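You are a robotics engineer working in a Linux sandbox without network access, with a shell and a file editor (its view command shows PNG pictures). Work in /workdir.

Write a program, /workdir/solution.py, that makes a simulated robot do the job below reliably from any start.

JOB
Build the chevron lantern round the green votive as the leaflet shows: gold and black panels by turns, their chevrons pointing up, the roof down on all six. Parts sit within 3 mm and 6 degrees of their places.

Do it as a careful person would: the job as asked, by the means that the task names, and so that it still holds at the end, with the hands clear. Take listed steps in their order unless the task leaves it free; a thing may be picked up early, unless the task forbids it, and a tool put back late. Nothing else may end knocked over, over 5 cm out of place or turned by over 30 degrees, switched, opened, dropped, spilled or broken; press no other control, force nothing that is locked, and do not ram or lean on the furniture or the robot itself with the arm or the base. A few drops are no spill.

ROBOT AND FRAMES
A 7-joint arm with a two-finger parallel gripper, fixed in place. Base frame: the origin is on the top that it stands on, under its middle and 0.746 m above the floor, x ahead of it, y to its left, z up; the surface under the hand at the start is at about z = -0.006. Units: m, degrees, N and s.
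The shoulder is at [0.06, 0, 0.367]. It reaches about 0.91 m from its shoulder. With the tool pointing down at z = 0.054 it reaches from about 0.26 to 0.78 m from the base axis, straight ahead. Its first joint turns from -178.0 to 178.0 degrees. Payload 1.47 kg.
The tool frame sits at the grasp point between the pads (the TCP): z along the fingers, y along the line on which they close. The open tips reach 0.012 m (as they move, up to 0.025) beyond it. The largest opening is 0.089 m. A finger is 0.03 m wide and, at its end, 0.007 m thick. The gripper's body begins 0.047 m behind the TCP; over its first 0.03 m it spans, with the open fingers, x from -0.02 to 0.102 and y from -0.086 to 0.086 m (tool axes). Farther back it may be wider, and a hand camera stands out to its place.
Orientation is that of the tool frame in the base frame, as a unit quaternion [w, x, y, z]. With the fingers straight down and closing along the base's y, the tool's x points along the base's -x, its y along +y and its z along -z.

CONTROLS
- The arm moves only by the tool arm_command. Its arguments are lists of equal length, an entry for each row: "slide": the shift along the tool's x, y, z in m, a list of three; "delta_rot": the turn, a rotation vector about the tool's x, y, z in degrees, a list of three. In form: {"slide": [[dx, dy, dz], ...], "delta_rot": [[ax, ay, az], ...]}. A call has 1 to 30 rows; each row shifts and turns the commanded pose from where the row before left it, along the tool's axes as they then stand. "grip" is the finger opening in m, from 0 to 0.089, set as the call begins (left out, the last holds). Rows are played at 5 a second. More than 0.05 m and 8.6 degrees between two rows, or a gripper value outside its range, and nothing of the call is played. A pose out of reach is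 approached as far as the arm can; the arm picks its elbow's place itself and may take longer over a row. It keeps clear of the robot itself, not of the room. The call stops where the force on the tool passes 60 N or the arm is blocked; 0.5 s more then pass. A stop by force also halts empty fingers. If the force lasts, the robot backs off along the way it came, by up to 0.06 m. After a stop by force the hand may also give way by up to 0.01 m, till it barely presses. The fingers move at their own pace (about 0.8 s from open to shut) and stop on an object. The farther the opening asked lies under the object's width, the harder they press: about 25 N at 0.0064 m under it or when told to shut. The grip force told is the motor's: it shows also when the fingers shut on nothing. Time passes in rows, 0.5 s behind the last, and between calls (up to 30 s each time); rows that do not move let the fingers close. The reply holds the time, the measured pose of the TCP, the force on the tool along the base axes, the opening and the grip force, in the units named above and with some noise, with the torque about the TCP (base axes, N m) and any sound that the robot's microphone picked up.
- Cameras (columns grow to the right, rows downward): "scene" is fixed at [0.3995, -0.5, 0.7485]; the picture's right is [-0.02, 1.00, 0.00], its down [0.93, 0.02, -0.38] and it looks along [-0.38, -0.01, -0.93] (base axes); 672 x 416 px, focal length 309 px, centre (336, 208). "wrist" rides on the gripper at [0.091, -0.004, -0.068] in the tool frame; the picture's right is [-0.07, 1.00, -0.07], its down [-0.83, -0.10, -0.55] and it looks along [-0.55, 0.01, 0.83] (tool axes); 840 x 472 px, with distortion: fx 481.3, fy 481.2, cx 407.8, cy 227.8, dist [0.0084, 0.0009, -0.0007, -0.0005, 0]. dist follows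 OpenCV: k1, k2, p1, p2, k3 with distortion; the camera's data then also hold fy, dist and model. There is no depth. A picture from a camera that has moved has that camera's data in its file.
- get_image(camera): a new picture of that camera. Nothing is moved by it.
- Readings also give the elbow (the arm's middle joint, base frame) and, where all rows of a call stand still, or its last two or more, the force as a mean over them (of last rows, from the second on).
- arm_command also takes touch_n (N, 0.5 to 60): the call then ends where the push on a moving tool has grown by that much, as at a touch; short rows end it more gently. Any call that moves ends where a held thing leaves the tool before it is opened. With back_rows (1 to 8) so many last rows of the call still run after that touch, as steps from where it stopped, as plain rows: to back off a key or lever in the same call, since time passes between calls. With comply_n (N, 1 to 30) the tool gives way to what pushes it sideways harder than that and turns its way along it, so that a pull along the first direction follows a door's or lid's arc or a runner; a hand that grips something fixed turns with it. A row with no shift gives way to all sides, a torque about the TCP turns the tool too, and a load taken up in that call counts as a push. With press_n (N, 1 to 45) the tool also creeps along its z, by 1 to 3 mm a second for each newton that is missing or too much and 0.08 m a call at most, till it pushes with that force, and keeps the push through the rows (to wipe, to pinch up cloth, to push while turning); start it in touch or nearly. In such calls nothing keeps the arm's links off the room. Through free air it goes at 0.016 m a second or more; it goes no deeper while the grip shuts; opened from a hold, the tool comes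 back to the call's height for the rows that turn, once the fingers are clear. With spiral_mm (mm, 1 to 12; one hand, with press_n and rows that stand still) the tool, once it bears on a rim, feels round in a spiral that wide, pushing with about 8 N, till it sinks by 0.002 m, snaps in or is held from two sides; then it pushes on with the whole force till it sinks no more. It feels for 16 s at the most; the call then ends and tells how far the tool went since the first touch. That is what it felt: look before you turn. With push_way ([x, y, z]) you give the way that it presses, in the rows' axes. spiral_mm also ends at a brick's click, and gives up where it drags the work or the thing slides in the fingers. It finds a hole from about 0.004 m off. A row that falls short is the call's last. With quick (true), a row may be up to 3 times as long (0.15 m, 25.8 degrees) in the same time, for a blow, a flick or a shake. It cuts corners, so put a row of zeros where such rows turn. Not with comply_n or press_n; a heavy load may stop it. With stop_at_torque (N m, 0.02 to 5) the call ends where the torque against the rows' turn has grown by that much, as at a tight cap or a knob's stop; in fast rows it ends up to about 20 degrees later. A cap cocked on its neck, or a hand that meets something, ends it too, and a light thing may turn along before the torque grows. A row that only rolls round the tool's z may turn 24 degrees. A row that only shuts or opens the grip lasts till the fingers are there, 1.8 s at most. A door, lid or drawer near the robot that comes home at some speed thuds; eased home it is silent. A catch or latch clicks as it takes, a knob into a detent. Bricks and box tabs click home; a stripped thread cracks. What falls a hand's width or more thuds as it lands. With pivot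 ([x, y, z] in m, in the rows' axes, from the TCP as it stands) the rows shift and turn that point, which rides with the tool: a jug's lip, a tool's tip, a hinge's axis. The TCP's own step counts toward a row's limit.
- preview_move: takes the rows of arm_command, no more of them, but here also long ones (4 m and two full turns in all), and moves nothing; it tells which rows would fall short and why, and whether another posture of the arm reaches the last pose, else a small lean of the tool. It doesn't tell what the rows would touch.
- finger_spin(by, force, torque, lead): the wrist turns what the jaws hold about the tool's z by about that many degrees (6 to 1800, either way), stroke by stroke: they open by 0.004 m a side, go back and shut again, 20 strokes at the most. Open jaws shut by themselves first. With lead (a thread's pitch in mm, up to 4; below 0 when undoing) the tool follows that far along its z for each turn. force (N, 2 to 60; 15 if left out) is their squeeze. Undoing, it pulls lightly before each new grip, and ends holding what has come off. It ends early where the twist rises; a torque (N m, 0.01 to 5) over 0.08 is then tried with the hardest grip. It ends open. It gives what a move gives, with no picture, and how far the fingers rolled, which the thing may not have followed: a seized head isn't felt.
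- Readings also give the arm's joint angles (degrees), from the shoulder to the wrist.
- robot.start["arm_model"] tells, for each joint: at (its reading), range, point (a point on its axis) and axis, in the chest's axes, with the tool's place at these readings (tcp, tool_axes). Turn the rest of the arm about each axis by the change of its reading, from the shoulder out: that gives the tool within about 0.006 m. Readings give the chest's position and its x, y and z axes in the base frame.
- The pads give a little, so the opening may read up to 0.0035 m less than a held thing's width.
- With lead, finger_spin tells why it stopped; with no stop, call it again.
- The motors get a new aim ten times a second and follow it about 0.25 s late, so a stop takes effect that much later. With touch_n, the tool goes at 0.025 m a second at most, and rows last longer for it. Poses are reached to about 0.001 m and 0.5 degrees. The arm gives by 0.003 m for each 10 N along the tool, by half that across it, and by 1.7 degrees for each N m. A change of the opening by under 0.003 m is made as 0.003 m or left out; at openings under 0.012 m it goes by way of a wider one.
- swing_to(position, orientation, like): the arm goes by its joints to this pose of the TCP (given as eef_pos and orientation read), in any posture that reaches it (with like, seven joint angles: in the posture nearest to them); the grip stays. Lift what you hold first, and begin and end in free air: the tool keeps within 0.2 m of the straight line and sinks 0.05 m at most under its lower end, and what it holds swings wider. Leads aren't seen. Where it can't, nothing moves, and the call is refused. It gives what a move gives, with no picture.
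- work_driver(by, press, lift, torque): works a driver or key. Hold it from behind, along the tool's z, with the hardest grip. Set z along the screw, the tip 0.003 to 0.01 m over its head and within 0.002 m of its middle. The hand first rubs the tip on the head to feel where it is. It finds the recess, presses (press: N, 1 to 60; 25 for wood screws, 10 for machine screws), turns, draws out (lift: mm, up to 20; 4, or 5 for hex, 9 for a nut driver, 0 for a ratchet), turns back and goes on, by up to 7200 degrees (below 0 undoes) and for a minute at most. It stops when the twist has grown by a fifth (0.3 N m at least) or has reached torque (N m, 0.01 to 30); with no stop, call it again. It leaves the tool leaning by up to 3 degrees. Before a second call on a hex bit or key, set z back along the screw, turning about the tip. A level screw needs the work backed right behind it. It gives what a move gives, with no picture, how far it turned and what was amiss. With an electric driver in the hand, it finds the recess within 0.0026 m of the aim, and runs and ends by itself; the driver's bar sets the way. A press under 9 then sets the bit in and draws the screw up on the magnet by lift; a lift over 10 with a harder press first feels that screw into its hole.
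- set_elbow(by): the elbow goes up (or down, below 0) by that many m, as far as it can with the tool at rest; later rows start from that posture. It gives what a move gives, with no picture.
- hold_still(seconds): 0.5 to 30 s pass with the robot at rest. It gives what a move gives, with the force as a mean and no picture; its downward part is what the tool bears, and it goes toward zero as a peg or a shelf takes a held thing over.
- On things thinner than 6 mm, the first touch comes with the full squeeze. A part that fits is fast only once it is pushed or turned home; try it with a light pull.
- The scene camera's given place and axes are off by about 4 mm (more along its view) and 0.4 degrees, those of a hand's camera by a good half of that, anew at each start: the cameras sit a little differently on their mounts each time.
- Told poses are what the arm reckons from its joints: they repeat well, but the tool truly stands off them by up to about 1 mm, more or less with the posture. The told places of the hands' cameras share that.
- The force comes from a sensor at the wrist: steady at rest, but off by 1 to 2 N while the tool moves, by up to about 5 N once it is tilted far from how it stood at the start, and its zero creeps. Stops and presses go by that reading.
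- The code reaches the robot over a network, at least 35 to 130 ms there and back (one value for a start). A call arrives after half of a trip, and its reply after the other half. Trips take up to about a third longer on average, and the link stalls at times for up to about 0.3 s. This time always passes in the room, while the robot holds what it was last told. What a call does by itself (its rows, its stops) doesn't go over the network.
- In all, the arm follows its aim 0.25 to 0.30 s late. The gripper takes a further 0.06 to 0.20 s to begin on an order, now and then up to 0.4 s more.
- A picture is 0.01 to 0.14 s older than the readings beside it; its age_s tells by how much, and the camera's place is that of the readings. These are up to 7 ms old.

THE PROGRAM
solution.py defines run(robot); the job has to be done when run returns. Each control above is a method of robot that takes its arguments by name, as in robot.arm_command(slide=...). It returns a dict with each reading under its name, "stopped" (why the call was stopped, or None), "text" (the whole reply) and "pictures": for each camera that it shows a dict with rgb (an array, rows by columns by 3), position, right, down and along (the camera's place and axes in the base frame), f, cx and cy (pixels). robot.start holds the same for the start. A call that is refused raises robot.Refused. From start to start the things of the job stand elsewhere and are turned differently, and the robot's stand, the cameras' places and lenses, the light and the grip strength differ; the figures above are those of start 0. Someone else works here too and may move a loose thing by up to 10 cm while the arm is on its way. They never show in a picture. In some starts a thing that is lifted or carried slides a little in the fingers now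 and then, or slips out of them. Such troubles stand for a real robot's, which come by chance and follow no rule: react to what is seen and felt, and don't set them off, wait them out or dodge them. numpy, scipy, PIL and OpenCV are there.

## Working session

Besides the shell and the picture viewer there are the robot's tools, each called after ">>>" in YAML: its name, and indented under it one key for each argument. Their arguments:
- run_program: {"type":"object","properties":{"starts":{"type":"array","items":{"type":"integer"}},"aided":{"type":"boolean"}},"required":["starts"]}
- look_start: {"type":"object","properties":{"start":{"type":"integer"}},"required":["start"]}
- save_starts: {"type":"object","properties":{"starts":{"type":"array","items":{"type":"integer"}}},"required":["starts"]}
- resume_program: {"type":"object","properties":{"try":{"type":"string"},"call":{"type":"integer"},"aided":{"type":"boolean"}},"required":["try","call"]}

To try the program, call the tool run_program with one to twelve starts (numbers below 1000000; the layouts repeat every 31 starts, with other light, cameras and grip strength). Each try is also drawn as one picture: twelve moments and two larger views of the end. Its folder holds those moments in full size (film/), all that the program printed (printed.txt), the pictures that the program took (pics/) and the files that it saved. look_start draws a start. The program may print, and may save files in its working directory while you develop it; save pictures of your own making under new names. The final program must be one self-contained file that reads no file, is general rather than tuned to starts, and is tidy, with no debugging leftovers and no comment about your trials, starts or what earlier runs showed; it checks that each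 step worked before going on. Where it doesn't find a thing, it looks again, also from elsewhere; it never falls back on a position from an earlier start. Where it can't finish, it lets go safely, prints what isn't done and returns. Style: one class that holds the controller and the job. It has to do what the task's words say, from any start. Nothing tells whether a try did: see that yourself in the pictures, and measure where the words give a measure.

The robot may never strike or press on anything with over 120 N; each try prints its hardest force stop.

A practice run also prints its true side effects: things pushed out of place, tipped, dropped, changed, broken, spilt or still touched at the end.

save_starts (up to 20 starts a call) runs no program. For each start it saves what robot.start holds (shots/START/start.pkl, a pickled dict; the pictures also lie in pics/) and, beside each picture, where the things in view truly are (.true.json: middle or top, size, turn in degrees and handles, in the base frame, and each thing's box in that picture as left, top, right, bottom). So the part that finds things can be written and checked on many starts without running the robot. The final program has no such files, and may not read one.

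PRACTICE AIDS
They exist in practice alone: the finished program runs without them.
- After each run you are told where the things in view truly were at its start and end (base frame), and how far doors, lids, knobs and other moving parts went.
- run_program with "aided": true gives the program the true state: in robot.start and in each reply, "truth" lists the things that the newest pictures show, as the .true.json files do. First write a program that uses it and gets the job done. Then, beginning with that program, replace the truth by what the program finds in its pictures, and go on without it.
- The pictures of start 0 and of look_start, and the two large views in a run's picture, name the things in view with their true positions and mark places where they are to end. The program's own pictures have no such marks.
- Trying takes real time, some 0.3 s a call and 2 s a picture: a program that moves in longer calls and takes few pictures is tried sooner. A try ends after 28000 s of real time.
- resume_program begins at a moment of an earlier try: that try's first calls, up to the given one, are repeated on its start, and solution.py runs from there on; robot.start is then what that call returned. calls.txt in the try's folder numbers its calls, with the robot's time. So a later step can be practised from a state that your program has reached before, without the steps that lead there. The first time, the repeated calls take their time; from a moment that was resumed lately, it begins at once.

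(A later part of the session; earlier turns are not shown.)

View /workdir/tmp/sc0.png

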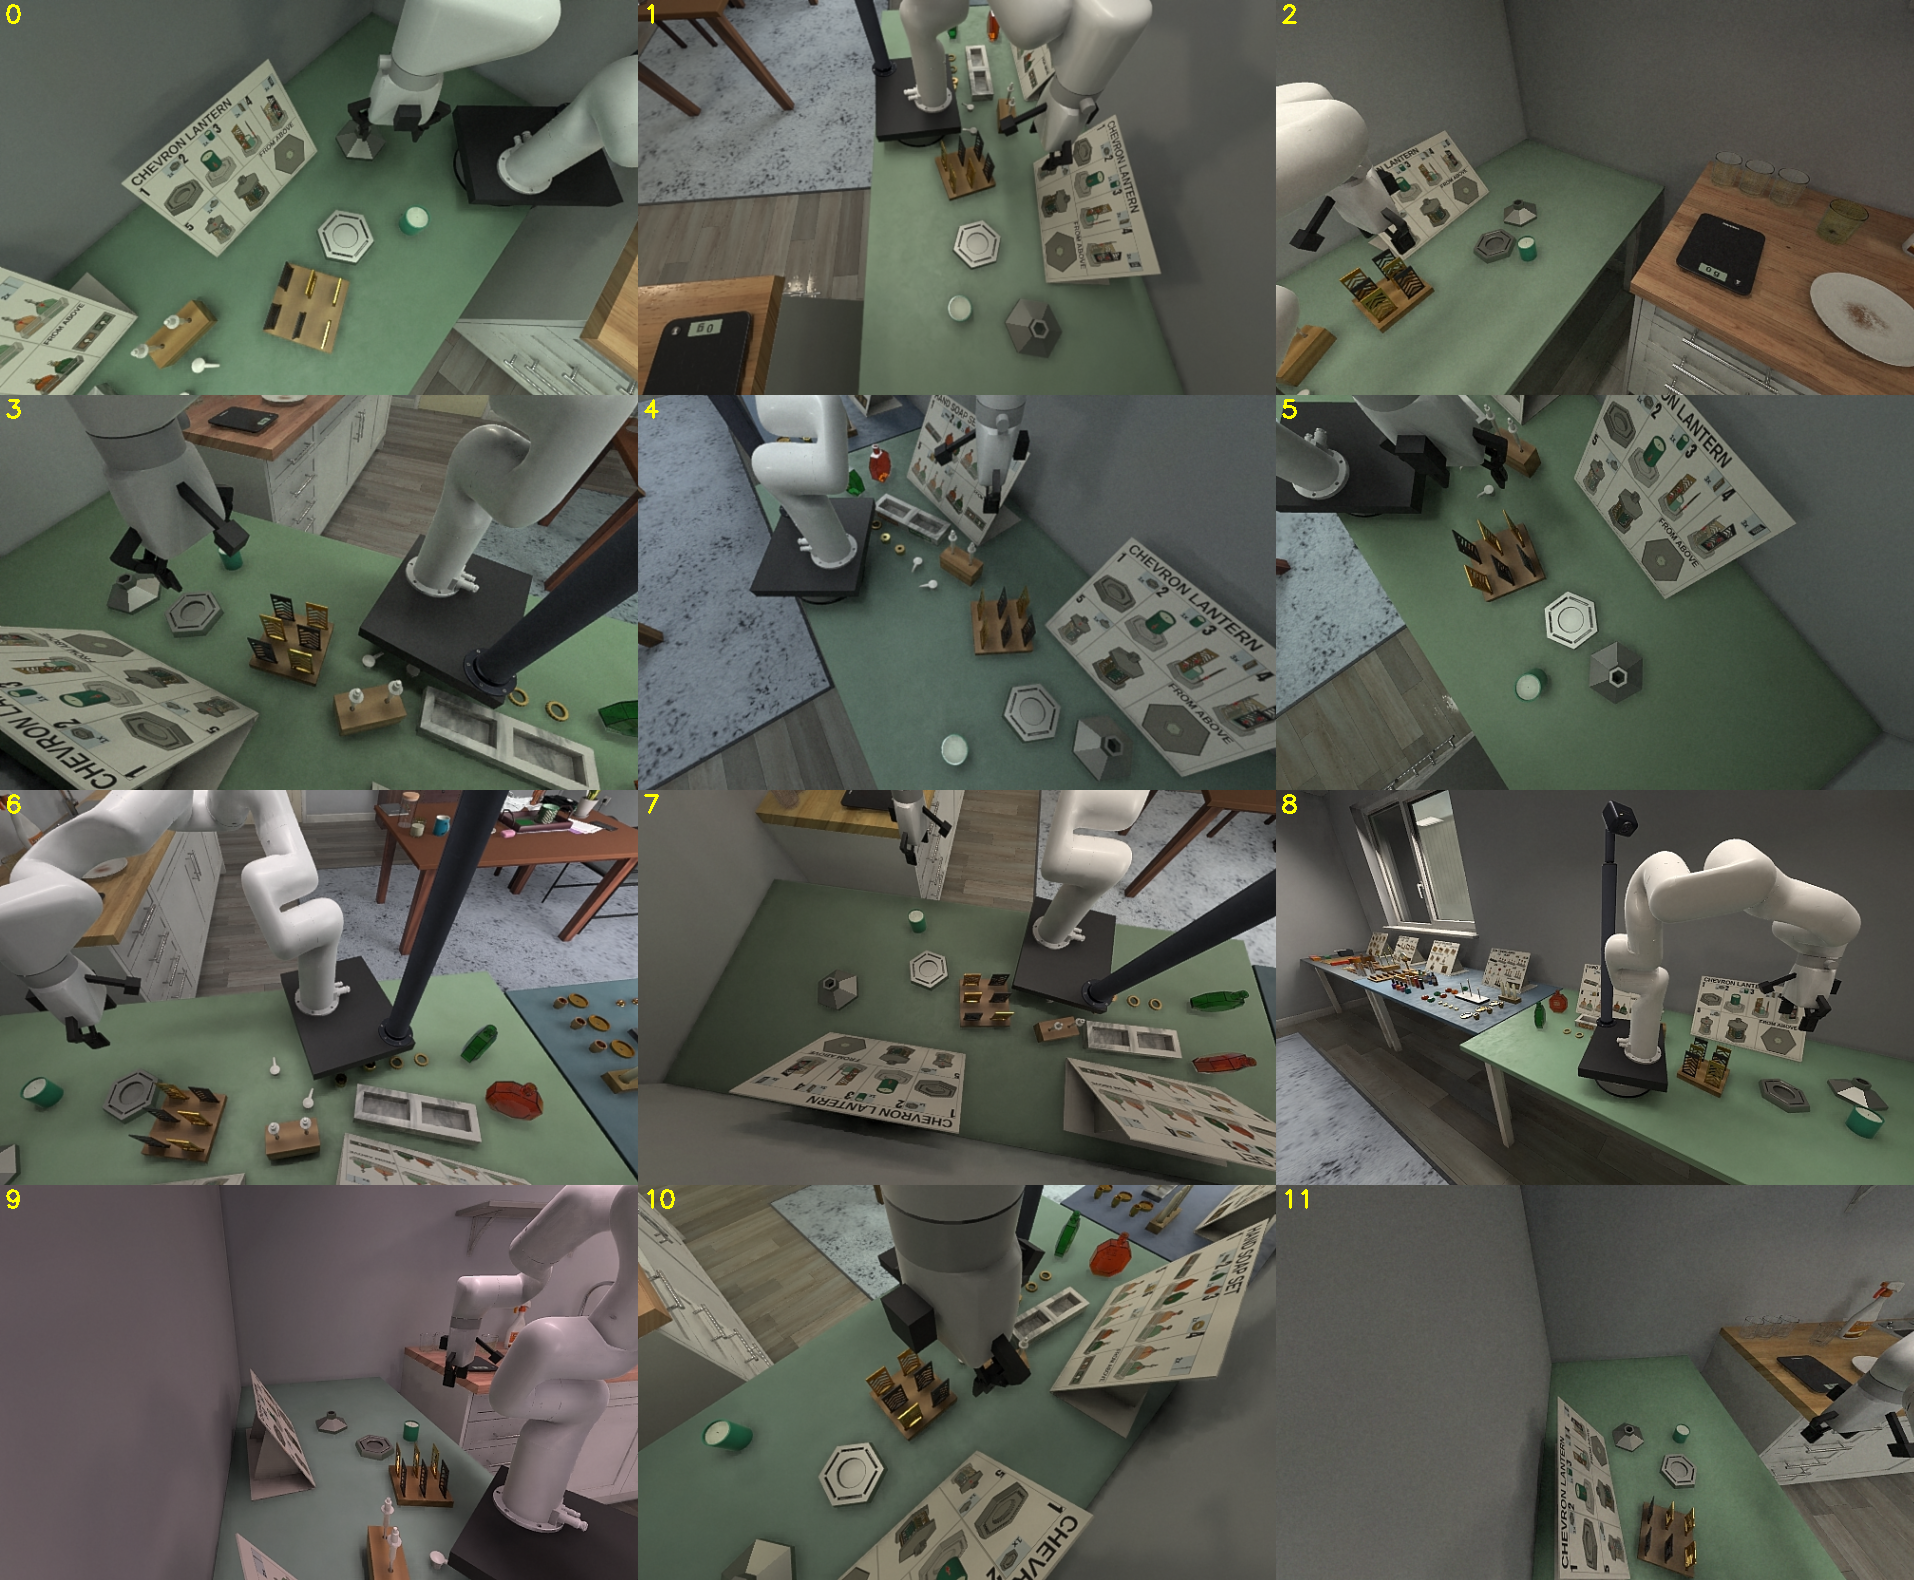

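View /workdir/tmp/sc1.png

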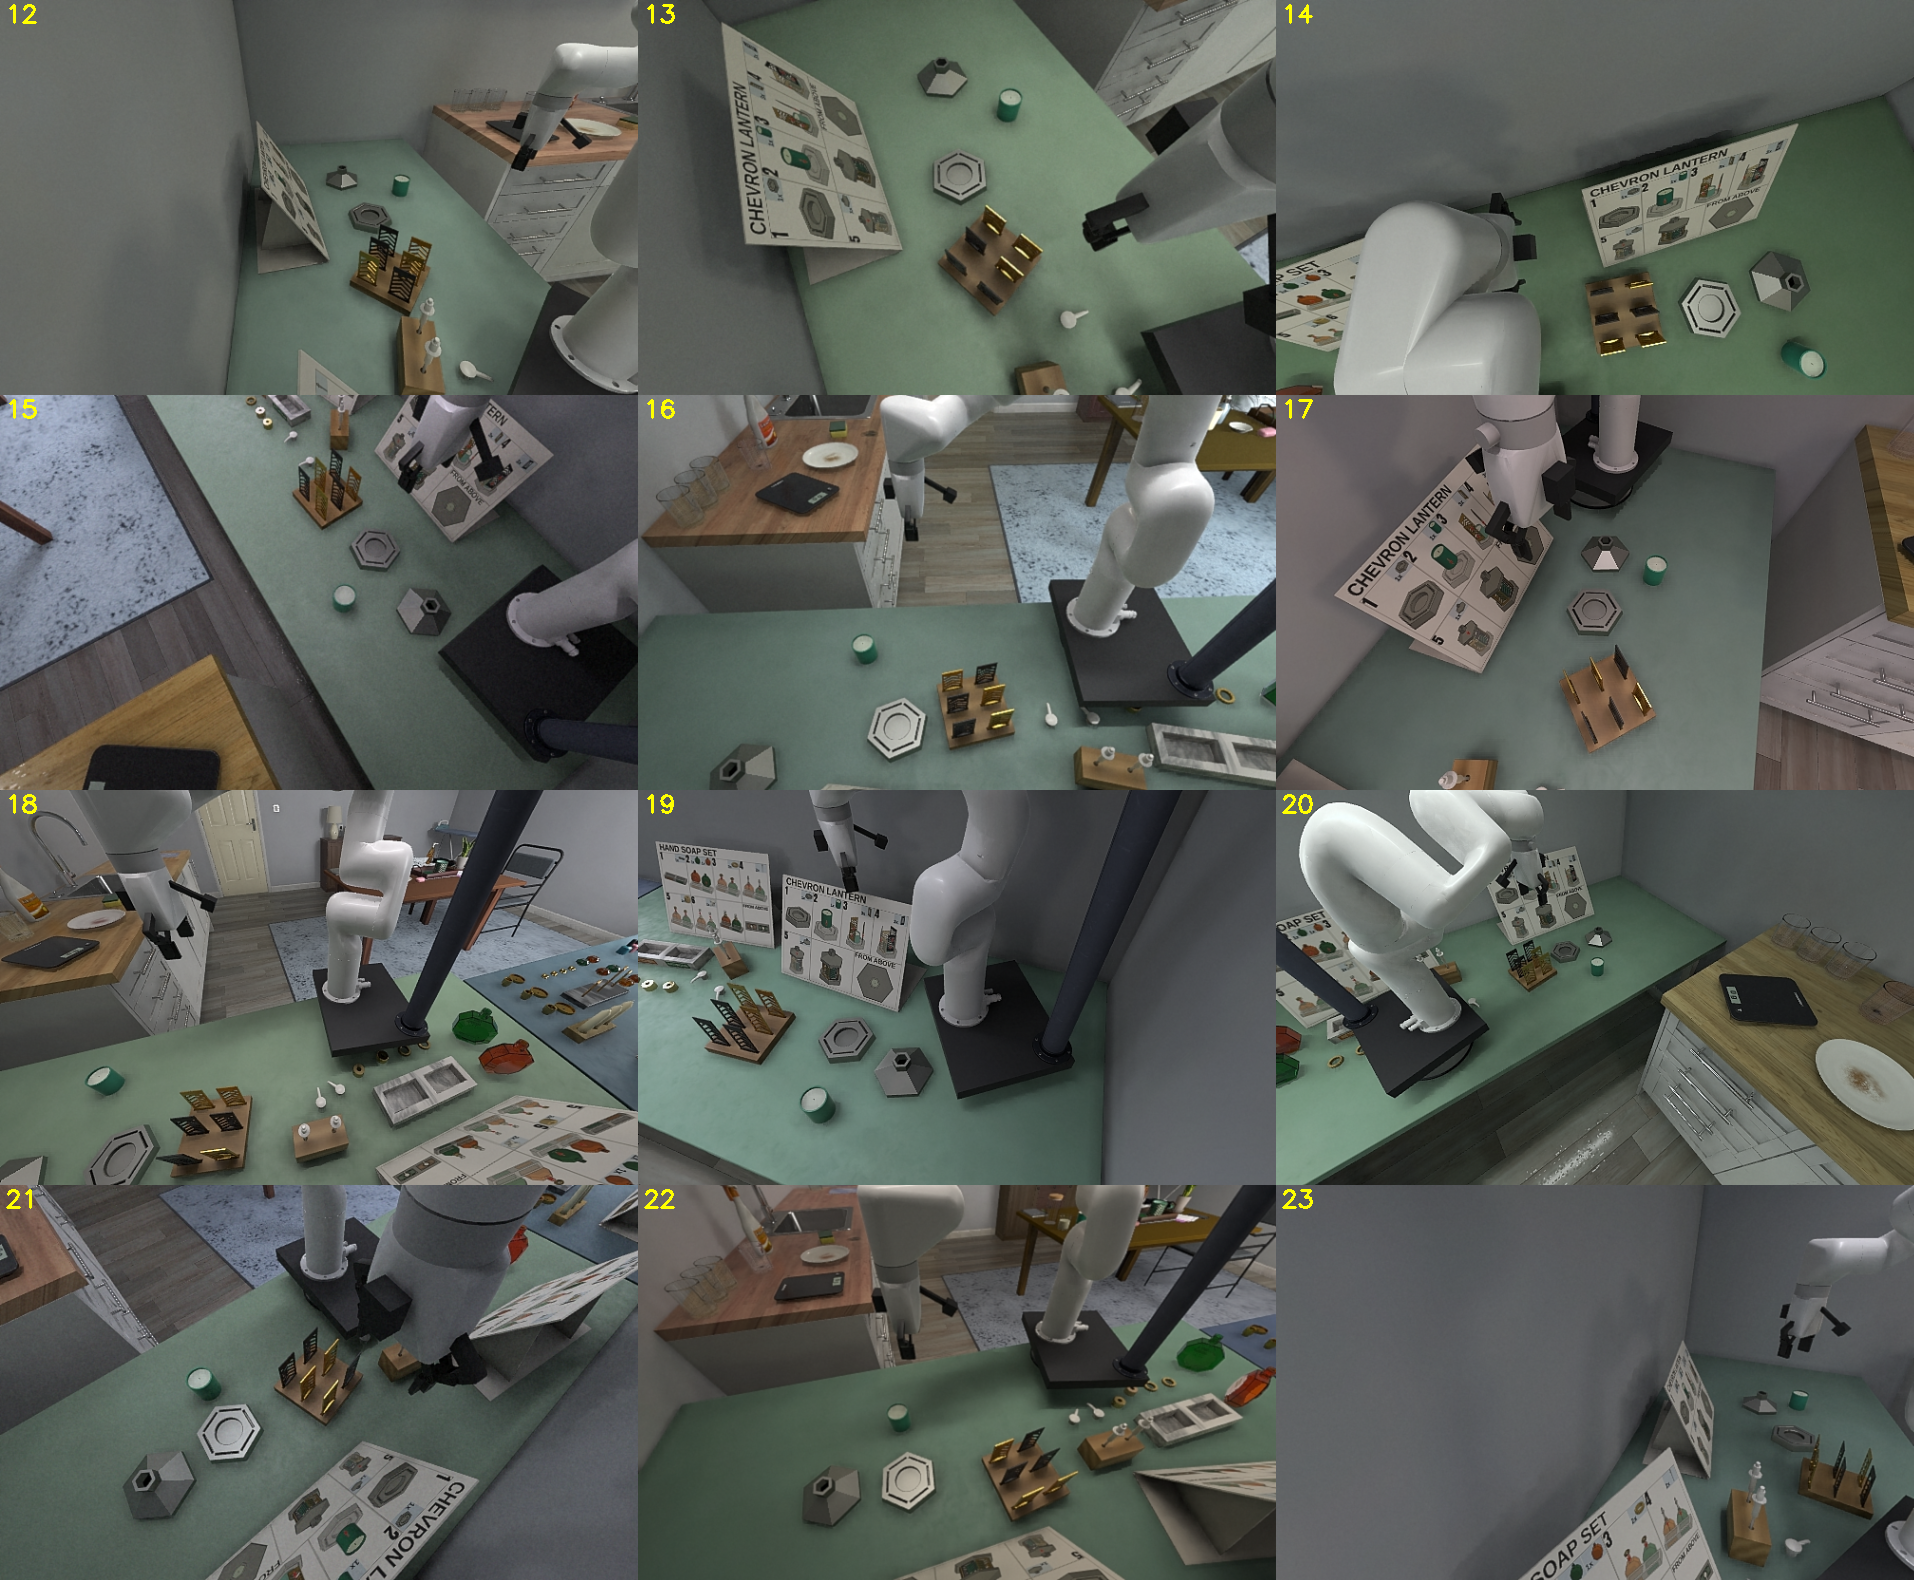

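View /workdir/tmp/sc2.png

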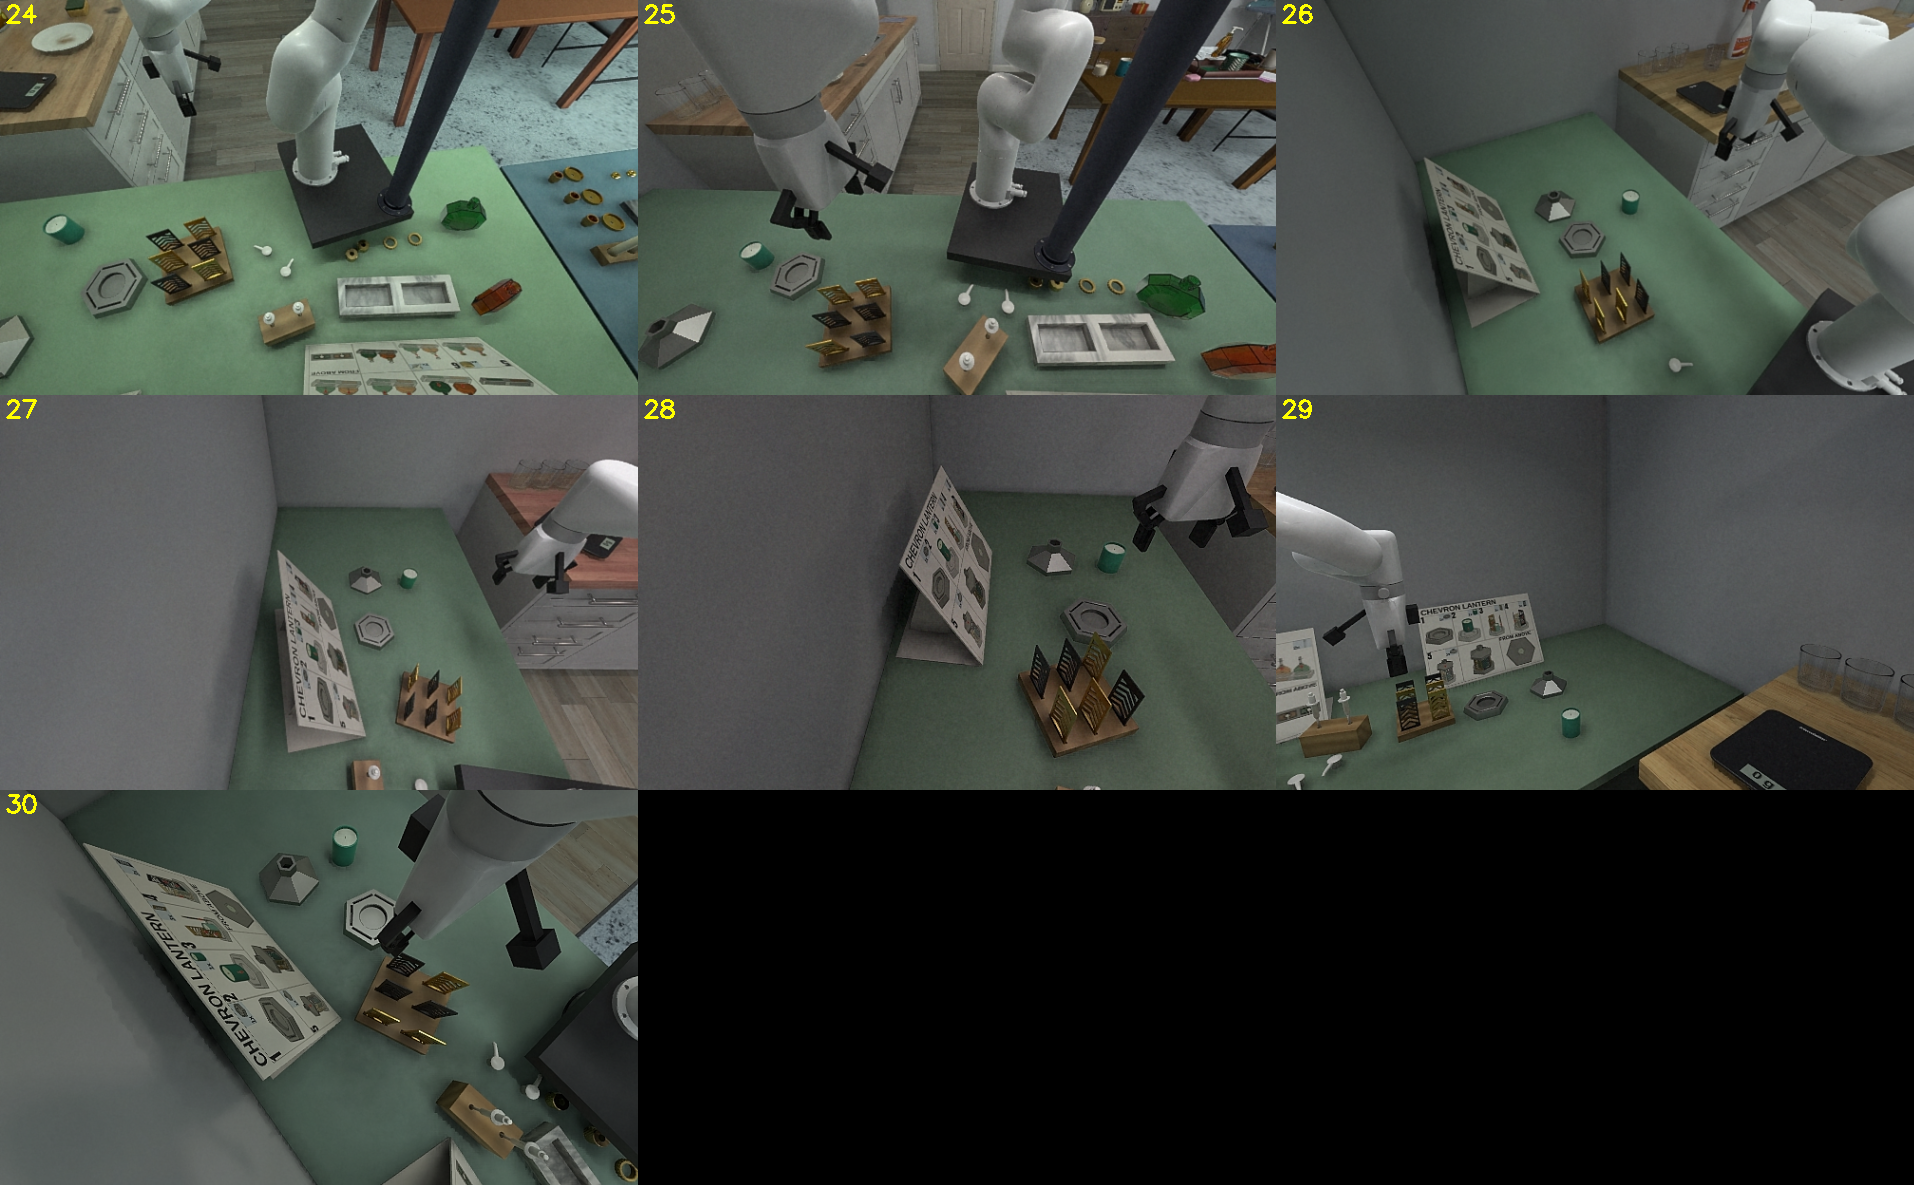

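```bash
cd /workdir && python3 -c "
import json,pickle,numpy as np
for i in range(31):
    t=json.load(open(f'shots/{i}/pics/000_scene.true.json'))['things']+json.load(open(f'shots/{i}/pics/000_wrist.true.json'))['things']
    s=pickle.load(open(f'shots/{i}/start.pkl','rb'))
    o='%2d eef %5.2f %5.2f %4.2f'%(i,*s['eef_pos'])
    for n in ['green votive','lantern roof','lantern base','lantern leaflet','panel holder']:
        x=[x for x in t if x['name']==n]
        if x:
            x=x[0]; o+=' |%s %5.2f %5.2f r%.2f y%4d'%(n.split()[1][0],*x['centre'][:2],np.hypot(*x['centre'][:2]),x['yaw'])
            if x['tilt']: o+='TILT'
        else: o+=' |'+' '*25
    print(o, set((x['tilt']) for x in t if 'chevron' in x['name']))
"
```

```text
 0 eef  0.07 -0.37 0.27 |v  0.17 -0.26 r0.31 y  17 |r -0.09 -0.38 r0.39 y  25 |b  0.21 -0.43 r0.48 y 140 |l  0.05 -0.70 r0.70 y 142 |h  0.38 -0.52 r0.64 y 164 {2}
 1 eef  0.28 -0.37 0.30 |v  0.06 -0.66 r0.66 y  50 |r  0.24 -0.73 r0.77 y -16 |b  0.13 -0.49 r0.51 y-113 |l  0.43 -0.45 r0.62 y-100 |h  0.13 -0.24 r0.28 y -79 {2}
 2 eef  0.40  0.03 0.34 |v  0.69 -0.03 r0.69 y  29 |r  0.84  0.11 r0.85 y 158 |b  0.67  0.09 r0.68 y  18 |                          |h  0.40  0.22 r0.46 y  -8 {2, 3}
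 3 eef  0.34  0.36 0.30 |v  0.57  0.16 r0.60 y  25 |r  0.71  0.39 r0.81 y  76 |b  0.53  0.35 r0.63 y -22 |l  0.44  0.58 r0.72 y   8 |h  0.26  0.28 r0.39 y  17 {2, 3}
 4 eef  0.47 -0.03 0.34 |v  0.40 -0.49 r0.63 y-161 |r  0.74 -0.49 r0.88 y 128 |                          |                          |h  0.53 -0.19 r0.56 y -87 {3}
 5 eef  0.16  0.44 0.24 |v  0.54  0.50 r0.73 y 108 |r  0.52  0.70 r0.87 y 178 |b  0.39  0.58 r0.70 y  68 |l  0.11  0.78 r0.79 y  36 |h  0.24  0.41 r0.47 y  24 {2}
 6 eef  0.53  0.05 0.26 |v  0.78  0.02 r0.78 y 116 |r  0.87  0.18 r0.89 y -72 |b  0.58  0.08 r0.59 y  16 |l  0.55  0.39 r0.67 y -12 |h  0.45  0.20 r0.49 y -24 {2, 3}
 7 eef  0.53 -0.07 0.24 |v  0.52  0.04 r0.52 y -51 |r  0.69  0.37 r0.79 y  -2 |b  0.42  0.21 r0.47 y  -4 |                          |                          {2, 3}
 8 eef  0.46  0.00 0.29 |v  0.66 -0.06 r0.67 y-147 |r  0.75  0.08 r0.76 y -44 |b  0.52  0.02 r0.52 y -43 |l  0.50  0.36 r0.62 y -15 |h  0.28  0.05 r0.29 y -27 {3}
 9 eef  0.31 -0.20 0.28 |v  0.45 -0.26 r0.52 y-138 |r  0.72 -0.12 r0.73 y -96 |b  0.51 -0.10 r0.52 y -36 |                          |h  0.30 -0.03 r0.31 y -49 {3}
10 eef  0.30  0.38 0.35 |v  0.69  0.05 r0.69 y-165 |r  0.77  0.34 r0.85 y   7 |b  0.53  0.30 r0.61 y -36 |l  0.52  0.55 r0.76 y  -1 |h  0.32  0.25 r0.40 y   0 {2}
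11 eef  0.45 -0.10 0.29 |v  0.65  0.11 r0.66 y 123 |r  0.68  0.31 r0.75 y   1 |b  0.52  0.17 r0.55 y  27 |                          |                          {2}
12 eef  0.31 -0.38 0.24 |v  0.64 -0.34 r0.72 y -72 |r  0.85 -0.24 r0.88 y -49 |                          |                          |                          {3}
13 eef  0.27  0.29 0.29 |v  0.65  0.25 r0.69 y -63 |r  0.79  0.38 r0.88 y 130 |b  0.51  0.41 r0.65 y  48 |                          |h  0.31  0.40 r0.51 y  33 {2}
14 eef  0.09  0.52 0.25 |v  0.65  0.22 r0.69 y  12 |r  0.66  0.39 r0.76 y  35 |                          |l  0.42  0.60 r0.73 y  11 |h  0.27  0.37 r0.46 y   4 {2}
15 eef  0.42  0.10 0.32 |v  0.38  0.29 r0.48 y 136 |r  0.23  0.14 r0.27 y 168 |b  0.45  0.12 r0.46 y-135 |l  0.52 -0.20 r0.55 y 173 |h  0.67  0.12 r0.68 y 179 {2}
16 eef  0.51 -0.17 0.25 |v  0.63  0.05 r0.63 y  42 |r  0.83  0.33 r0.89 y 115 |                          |                          |                          {3}
17 eef  0.18 -0.43 0.27 |v  0.31 -0.23 r0.39 y -51 |r  0.17 -0.23 r0.29 y  94 |b  0.24 -0.39 r0.46 y 150 |l -0.01 -0.47 r0.47 y 105 |h  0.37 -0.54 r0.66 y 149 {2}
18 eef  0.46  0.03 0.34 |v  0.73  0.16 r0.75 y  85 |r  0.82  0.36 r0.90 y  -3 |                          |                          |h  0.43  0.32 r0.54 y  -4 {2, 3}
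19 eef  0.27 -0.32 0.32 |v  0.44  0.13 r0.46 y  88 |r  0.24  0.08 r0.25 y  47 |b  0.37 -0.05 r0.37 y 110 |l  0.33 -0.32 r0.46 y 142 |                          {3}
20 eef  0.49  0.03 0.30 |v  0.59 -0.16 r0.62 y 174 |r  0.76 -0.02 r0.76 y  -3 |b  0.59  0.02 r0.59 y -33 |l  0.70  0.28 r0.75 y -13 |h  0.41  0.03 r0.41 y  -3 {2, 3}
21 eef  0.23  0.40 0.32 |v  0.48  0.12 r0.49 y -95 |r  0.65  0.27 r0.70 y -88 |b  0.48  0.25 r0.54 y -28 |l  0.43  0.54 r0.69 y   7 |h  0.24  0.25 r0.35 y  21 {2}
22 eef  0.49  0.20 0.24 |v  0.55  0.27 r0.61 y 113 |r  0.68  0.46 r0.82 y 109 |b  0.51  0.43 r0.67 y  38 |                          |h  0.24  0.43 r0.49 y  20 {3}
23 eef  0.48 -0.24 0.29 |v  0.54 -0.50 r0.74 y-174 |r  0.61 -0.39 r0.72 y-178 |b  0.43 -0.28 r0.52 y -62 |l  0.64 -0.02 r0.64 y -51 |h  0.26 -0.17 r0.31 y -65 {2}
24 eef  0.34 -0.20 0.25 |v  0.76 -0.07 r0.76 y-110 |r  0.88  0.19 r0.90 y   1 |                          |                          |h  0.43  0.13 r0.45 y   4 {2}
25 eef  0.29  0.29 0.29 |v  0.64  0.29 r0.70 y-170 |r  0.68  0.48 r0.83 y  -4 |b  0.51  0.30 r0.59 y  -5 |l  0.38  0.64 r0.74 y   7 |h  0.30  0.38 r0.48 y  24 {2, 3}
26 eef  0.45 -0.10 0.34 |v  0.67 -0.02 r0.67 y-176 |r  0.83  0.17 r0.85 y-170 |                          |                          |                          {3}
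27 eef  0.53  0.06 0.25 |v  0.71  0.25 r0.75 y-158 |r  0.70  0.41 r0.81 y-111 |b  0.49  0.37 r0.62 y  17 |                          |h  0.28  0.23 r0.36 y -12 {2}
28 eef  0.45  0.11 0.30 |v  0.75 -0.02 r0.75 y  10 |r  0.80  0.13 r0.81 y -28 |b  0.54  0.11 r0.55 y -55 |                          |h  0.35  0.24 r0.42 y   9 {2}
29 eef  0.39  0.10 0.26 |v  0.76 -0.03 r0.76 y 162 |r  0.80  0.20 r0.83 y 167 |b  0.60  0.22 r0.64 y  50 |                          |h  0.44  0.27 r0.51 y  -2 {2}
30 eef  0.44  0.31 0.29 |v  0.72  0.14 r0.73 y  -9 |r  0.76  0.29 r0.81 y 101 |b  0.54  0.21 r0.58 y  16 |l  0.62  0.51 r0.81 y  -1 |h  0.35  0.30 r0.46 y  22 {3}
```

```bash
cd /workdir && mkdir -p dev && cat > dev/base.py <<'E'
import numpy as np, cv2, pickle, time
from scipy.spatial.transform import Rotation as Rot

def unit(v):
    v=np.asarray(v,float); return v/np.linalg.norm(v)
def quat_R(q): return Rot.from_quat([q[1],q[2],q[3],q[0]]).as_matrix()
def R_quat(R):
    q=Rot.from_matrix(R).as_quat(); return [float(q[3]),float(q[0]),float(q[1]),float(q[2])]
def Rz(a): return Rot.from_euler('z',a,degrees=True).as_matrix()
def Ry(a): return Rot.from_euler('y',a,degrees=True).as_matrix()
def Rx(a): return Rot.from_euler('x',a,degrees=True).as_matrix()
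DOWN=np.diag([-1.,1,-1])
def toolR(az,pitch=0):
    """camera looks toward azimuth az; pitch>0 leans the fingers toward az"""
    return Rz(az)@Ry(-pitch)@DOWN

class B:
    def __init__(s,robot):
        s.r=robot; s.upd(robot.start)
        w=robot.start['pictures'].get('wrist') or robot.get_image(camera='wrist')['pictures']['wrist']
        s.cam_t=s.R.T@(np.array(w['position'])-s.p)
        s.cam_R=s.R.T@np.array([w['right'],w['down'],w['along']]).T
    def upd(s,o):
        s.o=o
        if 'eef_pos' in o:
            s.p=np.array(o['eef_pos']); s.R=quat_R(o['orientation'])
        return o
    def rows(s,p,R,step=0.045,ang=8.0):
        rv=Rot.from_matrix(s.R.T@R).as_rotvec()
        n=int(max(1,np.ceil(np.linalg.norm(p-s.p)/step),np.ceil(np.degrees(np.linalg.norm(rv))/ang)))
        sl=[];dr=[];Rc=s.R.copy();dR=Rot.from_rotvec(rv/n).as_matrix()
        for i in range(n):
            sl.append((Rc.T@(p-s.p)/n).tolist()); dr.append(np.degrees(rv/n).tolist()); Rc=Rc@dR
        return sl,dr
    def go(s,p,R=None,step=0.045,ang=8.0,**kw):
        p=np.array(p,float); R=s.R if R is None else R
        sl,dr=s.rows(p,R,step,ang)
        for i in range(0,len(sl),30):
            o=s.upd(s.r.arm_command(slide=sl[i:i+30],delta_rot=dr[i:i+30],**kw))
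            if o['stopped']: print('STOPPED',o['stopped']); break
        e=s.p-p
        print('go t=%.1f'%o['time'],np.round(p,4),'err',np.round(e*1000,1),'%.2f'%np.degrees(Rot.from_matrix(s.R.T@R).magnitude()),o['force'],o['finger_gap'],o['joint angles'], list(o.get('pictures',{})))
        return o
    def view(s,target,az,pitch,dist):
        R=toolR(az,pitch)
        c=np.array(target)-dist*(R@s.cam_R[:,2])
        return c-R@s.cam_t,R
    def pic(s,cam='wrist'):
        o=s.r.get_image(camera=cam); s.last=o
        return o['pictures'][cam]
E
cat > dev/e1.py <<'E'
def run(robot):
    b=B(robot)
    print(b.cam_t,b.cam_R)
    T={t['name']:t for t in robot.start['truth']}
    L=np.array(T['lantern leaflet']['centre'])
    b.go(b.p+[0,0,0.08])
    p,R=b.view(L+[0,0,0.0],-128,10,0.40); b.go(p+[0,0,0.02],R); b.pic(); print(b.last['text'],b.last.keys())
    u=np.array([np.cos(np.radians(142)),np.sin(np.radians(142)),0])
    for d in (-0.1,0.1):
        p,R=b.view(L+u*d+[0,0,0.1],-128,15,0.24); b.go(p,R); b.pic()
    b.go([0.15,-0.45,0.33])
    c=np.array(T['lantern base']['centre'])
    p,R=b.view(c,-65,-25,0.25); b.go(p,R); b.pic()
    c=np.array(T['lantern roof']['centre'])
    p,R=b.view(c,-100,-25,0.28); b.go(p,R); b.pic()
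    p,R=b.view(c,-170,20,0.28); b.go(p,R); b.pic()
    b.go([0.15,-0.35,0.3],toolR(-80))
    c=np.array(T['panel holder']['centre'])+[0,0,0.08]
    p,R=b.view(c,-106,10,0.3); b.go(p,R); b.pic()
    p,R=b.view(c,-16,-20,0.33); b.go(p,R); b.pic()
    print(robot.preview_move(slide=[[-0.6,0,0.1]],delta_rot=[[0,0,0]]))
E
cat dev/base.py dev/e1.py > solution.py
```

```text
(no output)
```

>>> run_program:
  starts: [0]
  aided: true

```text
start 0: the program ran to its end; ended at 20 s after 20 calls; force stops 0; side effects: none; picture: runs/004_start0/film.png
truly, at the start (base frame, m): green votive middle [0.17, -0.257, 0.028], turned 17.0 degrees; gold chevron panel middle [0.35, -0.455, 0.06], turned 164.0 degrees; black chevron panel middle [0.416, -0.535, 0.06], turned 164.0 degrees; gold chevron panel middle [0.334, -0.512, 0.06], turned 164.0 degrees; black chevron panel middle [0.4, -0.592, 0.06], turned 164.0 degrees; gold chevron panel middle [0.432, -0.478, 0.06], turned 164.0 degrees; black chevron panel middle [0.318, -0.569, 0.06], turned 164.0 degrees; lantern roof middle [-0.086, -0.379, 0.027], turned 25.0 degrees; lantern base middle [0.207, -0.43, 0.005], turned 140.0 degrees; lantern leaflet middle [0.052, -0.7, 0.12], turned 142.0 degrees; panel holder middle [0.376, -0.521, 0.006], turned 164.0 degrees
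truly, at the end (base frame, m): green votive middle [0.17, -0.257, 0.028], turned 17.0 degrees; gold chevron panel middle [0.35, -0.455, 0.06], turned 164.0 degrees; black chevron panel middle [0.416, -0.535, 0.06], turned 164.0 degrees; gold chevron panel middle [0.334, -0.512, 0.06], turned 164.0 degrees; black chevron panel middle [0.4, -0.592, 0.06], turned 164.0 degrees; gold chevron panel middle [0.432, -0.478, 0.06], turned 164.0 degrees; black chevron panel middle [0.318, -0.569, 0.06], turned 164.0 degrees; lantern roof middle [-0.086, -0.379, 0.027], turned 25.0 degrees; panel holder middle [0.376, -0.521, 0.006], turned 164.0 degrees; lantern base middle [0.207, -0.43, 0.005], turned 140.0 degrees; pump stem middle [0.412, -0.772, 0.079], turned 137.0 degrees; pump stem middle [0.463, -0.82, 0.079], turned 137.0 degrees; pump head middle [0.501, -0.738, 0.006], turned 180.0 degrees; lantern leaflet middle [0.052, -0.7, 0.12], turned 142.0 degrees; pump holder middle [0.436, -0.795, 0.026], turned 137.0 degrees
 the shoulder); short by 0.608 m and 0.0 degrees; no clear posture reaches the last pose from here)', 'would fall short': 'row 1 (row 1: joint 1 at its end (1 is at the shoulder); short by 0.608 m and 0.0 degrees; no clear posture reaches the last pose from here)', 'truth': [{'name': 'green votive', 'centre': [0.17, -0.257, 0.028], 'size': [0.06, 0.06, 0.069], 'yaw': 17.0, 'tilt': 0, 'foot_top_z': [-0.006, 0.063]}, {'name': 'gold chevron panel', 'centre': [0.35, -0.455, 0.06], 'size': [0.052, 0.003, 0.118], 'yaw': 164.0, 'tilt': 2, 'foot_top_z': [0.001, 0.119]}, {'name': 'black chevron panel', 'centre': [0.416, -0.535, 0.06], 'size': [0.052, 0.003, 0.118], 'yaw': 164.0, 'tilt': 2, 'foot_top_z': [0.001, 0.119]}, {'name': 'gold chevron panel', 'centre':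 [0.334, -0.512, 0.06], 'size': [0.052, 0.003, 0.118], 'yaw': 164.0, 'tilt': 2, 'foot_top_z': [0.001, 0.119]}, {'name': 'black chevron panel', 'centre': [0.4, -0.592, 0.06], 'size': [0.052, 0.003, 0.118], 'yaw': 164.0, 'tilt': 2, 'foot_top_z': [0.001, 0.119]}, {'name': 'gold chevron panel', 'centre': [0.432, -0.478, 0.06], 'size': [0.052, 0.003, 0.118], 'yaw': 164.0, 'tilt': 2, 'foot_top_z': [0.001, 0.119]}, {'name': 'black chevron panel', 'centre': [0.318, -0.569, 0.06], 'size': [0.052, 0.003, 0.118], 'yaw': 164.0, 'tilt': 2, 'foot_top_z': [0.001, 0.119]}, {'name': 'lantern roof', 'centre': [-0.086, -0.379, 0.027], 'size': [0.149, 0.129, 0.067], 'yaw': 25.0, 'tilt': 0, 'foot_top_z': [-0.006, 0.061]}, {'name': 'panel holder', 'centre': [0.376, -0.521, 0.006], 'size': [0.161, 0.161, 0.024], 'yaw': 164.0, 'tilt': 0, 'foot_top_z': [-0.006, 0.018]}, {'name': 'lantern base', 'centre': [0.207, -0.43, 0.005], 'size': [0.154, 0.133, 0.023], 'yaw': 140.0, 'tilt': 0, 'foot_top_z': [-0.006, 0.017]}, {'name': 'pump stem', 'centre': [0.412, -0.772, 0.079], 'size': [0.024, 0.024, 0.158], 'yaw': 137.0, 'tilt': 1, 'foot_top_z': [0.0, 0.159]}, {'name': 'pump stem', 'centre': [0.463, -0.82, 0.079], 'size': [0.024, 0.024, 0.158], 'yaw': 137.0, 'tilt': 1, 'foot_top_z': [0.0, 0.159]}, {'name': 'pump head', 'centre': [0.501, -0.738, 0.006], 'size': [0.028, 0.058, 0.024], 'yaw': 180.0, 'tilt': 0, 'foot_top_z': [-0.006, 0.018]}, {'name': 'lantern leaflet', 'centre': [0.052, -0.7, 0.12], 'size': [0.399, 0.183, 0.252], 'yaw': 142.0, 'tilt': 0, 'foot_top_z': [-0.006, 0.246]}, {'name': 'pump holder', 'centre': [0.436, -0.795, 0.026], 'size': [0.126, 0.063, 0.063], 'yaw': 137.0, 'tilt': 0, 'foot_top_z': [-0.006, 0.057]}], 'pictures': {}}
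```

```bash
cd /workdir/runs/004_start0 && ls . pics film && cut -c1-400 printed.txt; cat calls.txt | cut -c1-150
```

```text
.:
calls.txt
film
film.png
pics
printed.txt
solution.py

film:
00_0s.png
01_0s.png
02_6s.png
03_6s.png
04_6s.png
05_11s.png
06_11s.png
07_16s.png
08_16s.png
09_16s.png
10_20s.png
11_20s.png

pics:
000_scene.json
000_scene.png
000_wrist.json
000_wrist.png
004_wrist.json
004_wrist.png
006_wrist.json
006_wrist.png
008_wrist.json
008_wrist.png
011_wrist.json
011_wrist.png
014_wrist.json
014_wrist.png
016_wrist.json
016_wrist.png
020_wrist.json
020_wrist.png
022_wrist.json
022_wrist.png
[ 0.09090842 -0.00411819 -0.0683    ] [[-0.07439025 -0.83070554 -0.5516283 ]
 [ 0.99505321 -0.09806161  0.01359677]
 [-0.0654     -0.548       0.8339    ]]
go t=1.0 [ 0.0739 -0.3654  0.3536] err [0.  0.1 0.7] 0.11 [-0.3, 0.0, 0.0] 0.0889 [-91.9, -21.3, 3.6, 133.6, 1.4, 67.6, 90.8] []
go t=5.7 [ 0.158  -0.5622  0.3787] err [-24.9  61.1  -7.9] 38.99 [0.0, 0.0, -0.1] 0.0889 [-175.0, -17.3, 87.2, 110.9, 16.2, 63.3, 175.7] []
taken dict_keys(['stopped', 'text', 'taken', 'truth', 'pictures'])
go t=7.4 [ 0.1772 -0.7036  0.3366] err [-44.8 201.7  34.1] 39.48 [-0.2, -0.5, 0.0] 0.0889 [-175.6, -17.3, 87.6, 110.8, 16.2, 63.2, 175.6] []
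go t=8.4 [ 0.0195 -0.5805  0.3366] err [110.6  77.7  33. ] 38.37 [-0.2, -0.2, -0.3] 0.0889 [-175.4, -18.7, 86.7, 111.2, 17.7, 62.8, 175.3] []
go t=9.5 [ 0.15 -0.45  0.33] err [ 0.  -0.3  0.2] 0.16 [0.1, 0.1, 0.1] 0.0889 [-154.4, -25.0, 70.3, 125.5, 24.0, 57.4, 173.7] []
go t=10.7 [ 0.2147 -0.4448  0.1519] err [-45.3  -3.4 125.9] 29.04 [0.4, 0.1, -0.1] 0.0889 [-175.4, -31.6, 91.2, 119.8, 31.3, 64.9, 163.5] []
go t=11.6 [-0.0878 -0.3911  0.2036] err [254.4 -56.2  73.3] 29.38 [0.2, 0.4, -0.7] 0.0889 [-175.4, -28.1, 92.0, 120.5, 28.3, 63.2, 165.4] []
go t=13.7 [ 0.0285 -0.3591  0.1605] err [ 64.4 -40.9  56.1] 42.10 [-0.6, -0.2, 0.1] 0.0889 [-175.3, -94.5, 75.8, 136.6, 77.8, 91.9, 175.4] []
go t=15.9 [ 0.15 -0.35  0.3 ] err [-0.4 -0.3  0.8] 0.32 [-0.4, 0.0, -0.1] 0.0889 [-168.0, -77.6, 62.7, 134.3, 61.8, 100.0, 132.0] []
go t=17.7 [ 0.405  -0.4201  0.2522] err [-68.4  18.5  11.8] 7.61 [0.1, -0.1, 0.0] 0.0889 [-169.4, -102.8, 62.3, 117.0, 89.3, 112.9, 175.4] []
go t=19.4 [ 0.3616 -0.5173  0.3116] err [-14.7  68.  -27. ] 50.43 [-0.1, -0.1, -0.4] 0.0889 [-175.7, -60.5, 89.6, 96.7, 54.5, 88.1, 153.1] []
{'stopped': None, 'text': 'would fall short: row 1 (row 1: joint 1 at its end (1 is at the shoulder); short by 0.608 m and 0.0 degrees; no clear posture reaches the last pose from here)', 'would fall short': 'row 1 (row 1: joint 1 at its end (1 is at the shoulder); short by 0.608 m and 0.0 degrees; no clear posture reaches the last pose from here)', 'truth': [{'name': 'green votive', 'centre': [0.
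1 1.0 s arm_command
2 5.7 s arm_command
3 5.8 s get_image
4 7.4 s arm_command
5 7.5 s get_image
6 8.4 s arm_command
7 8.4 s get_image
8 9.5 s arm_command
9 10.7 s arm_command
10 10.8 s get_image
11 11.6 s arm_command
12 11.7 s get_image
13 13.7 s arm_command
14 13.8 s get_image
15 15.9 s arm_command
16 17.7 s arm_command
17 17.8 s get_image
18 19.4 s arm_command
19 19.5 s get_image
20 19.6 s preview_move
```

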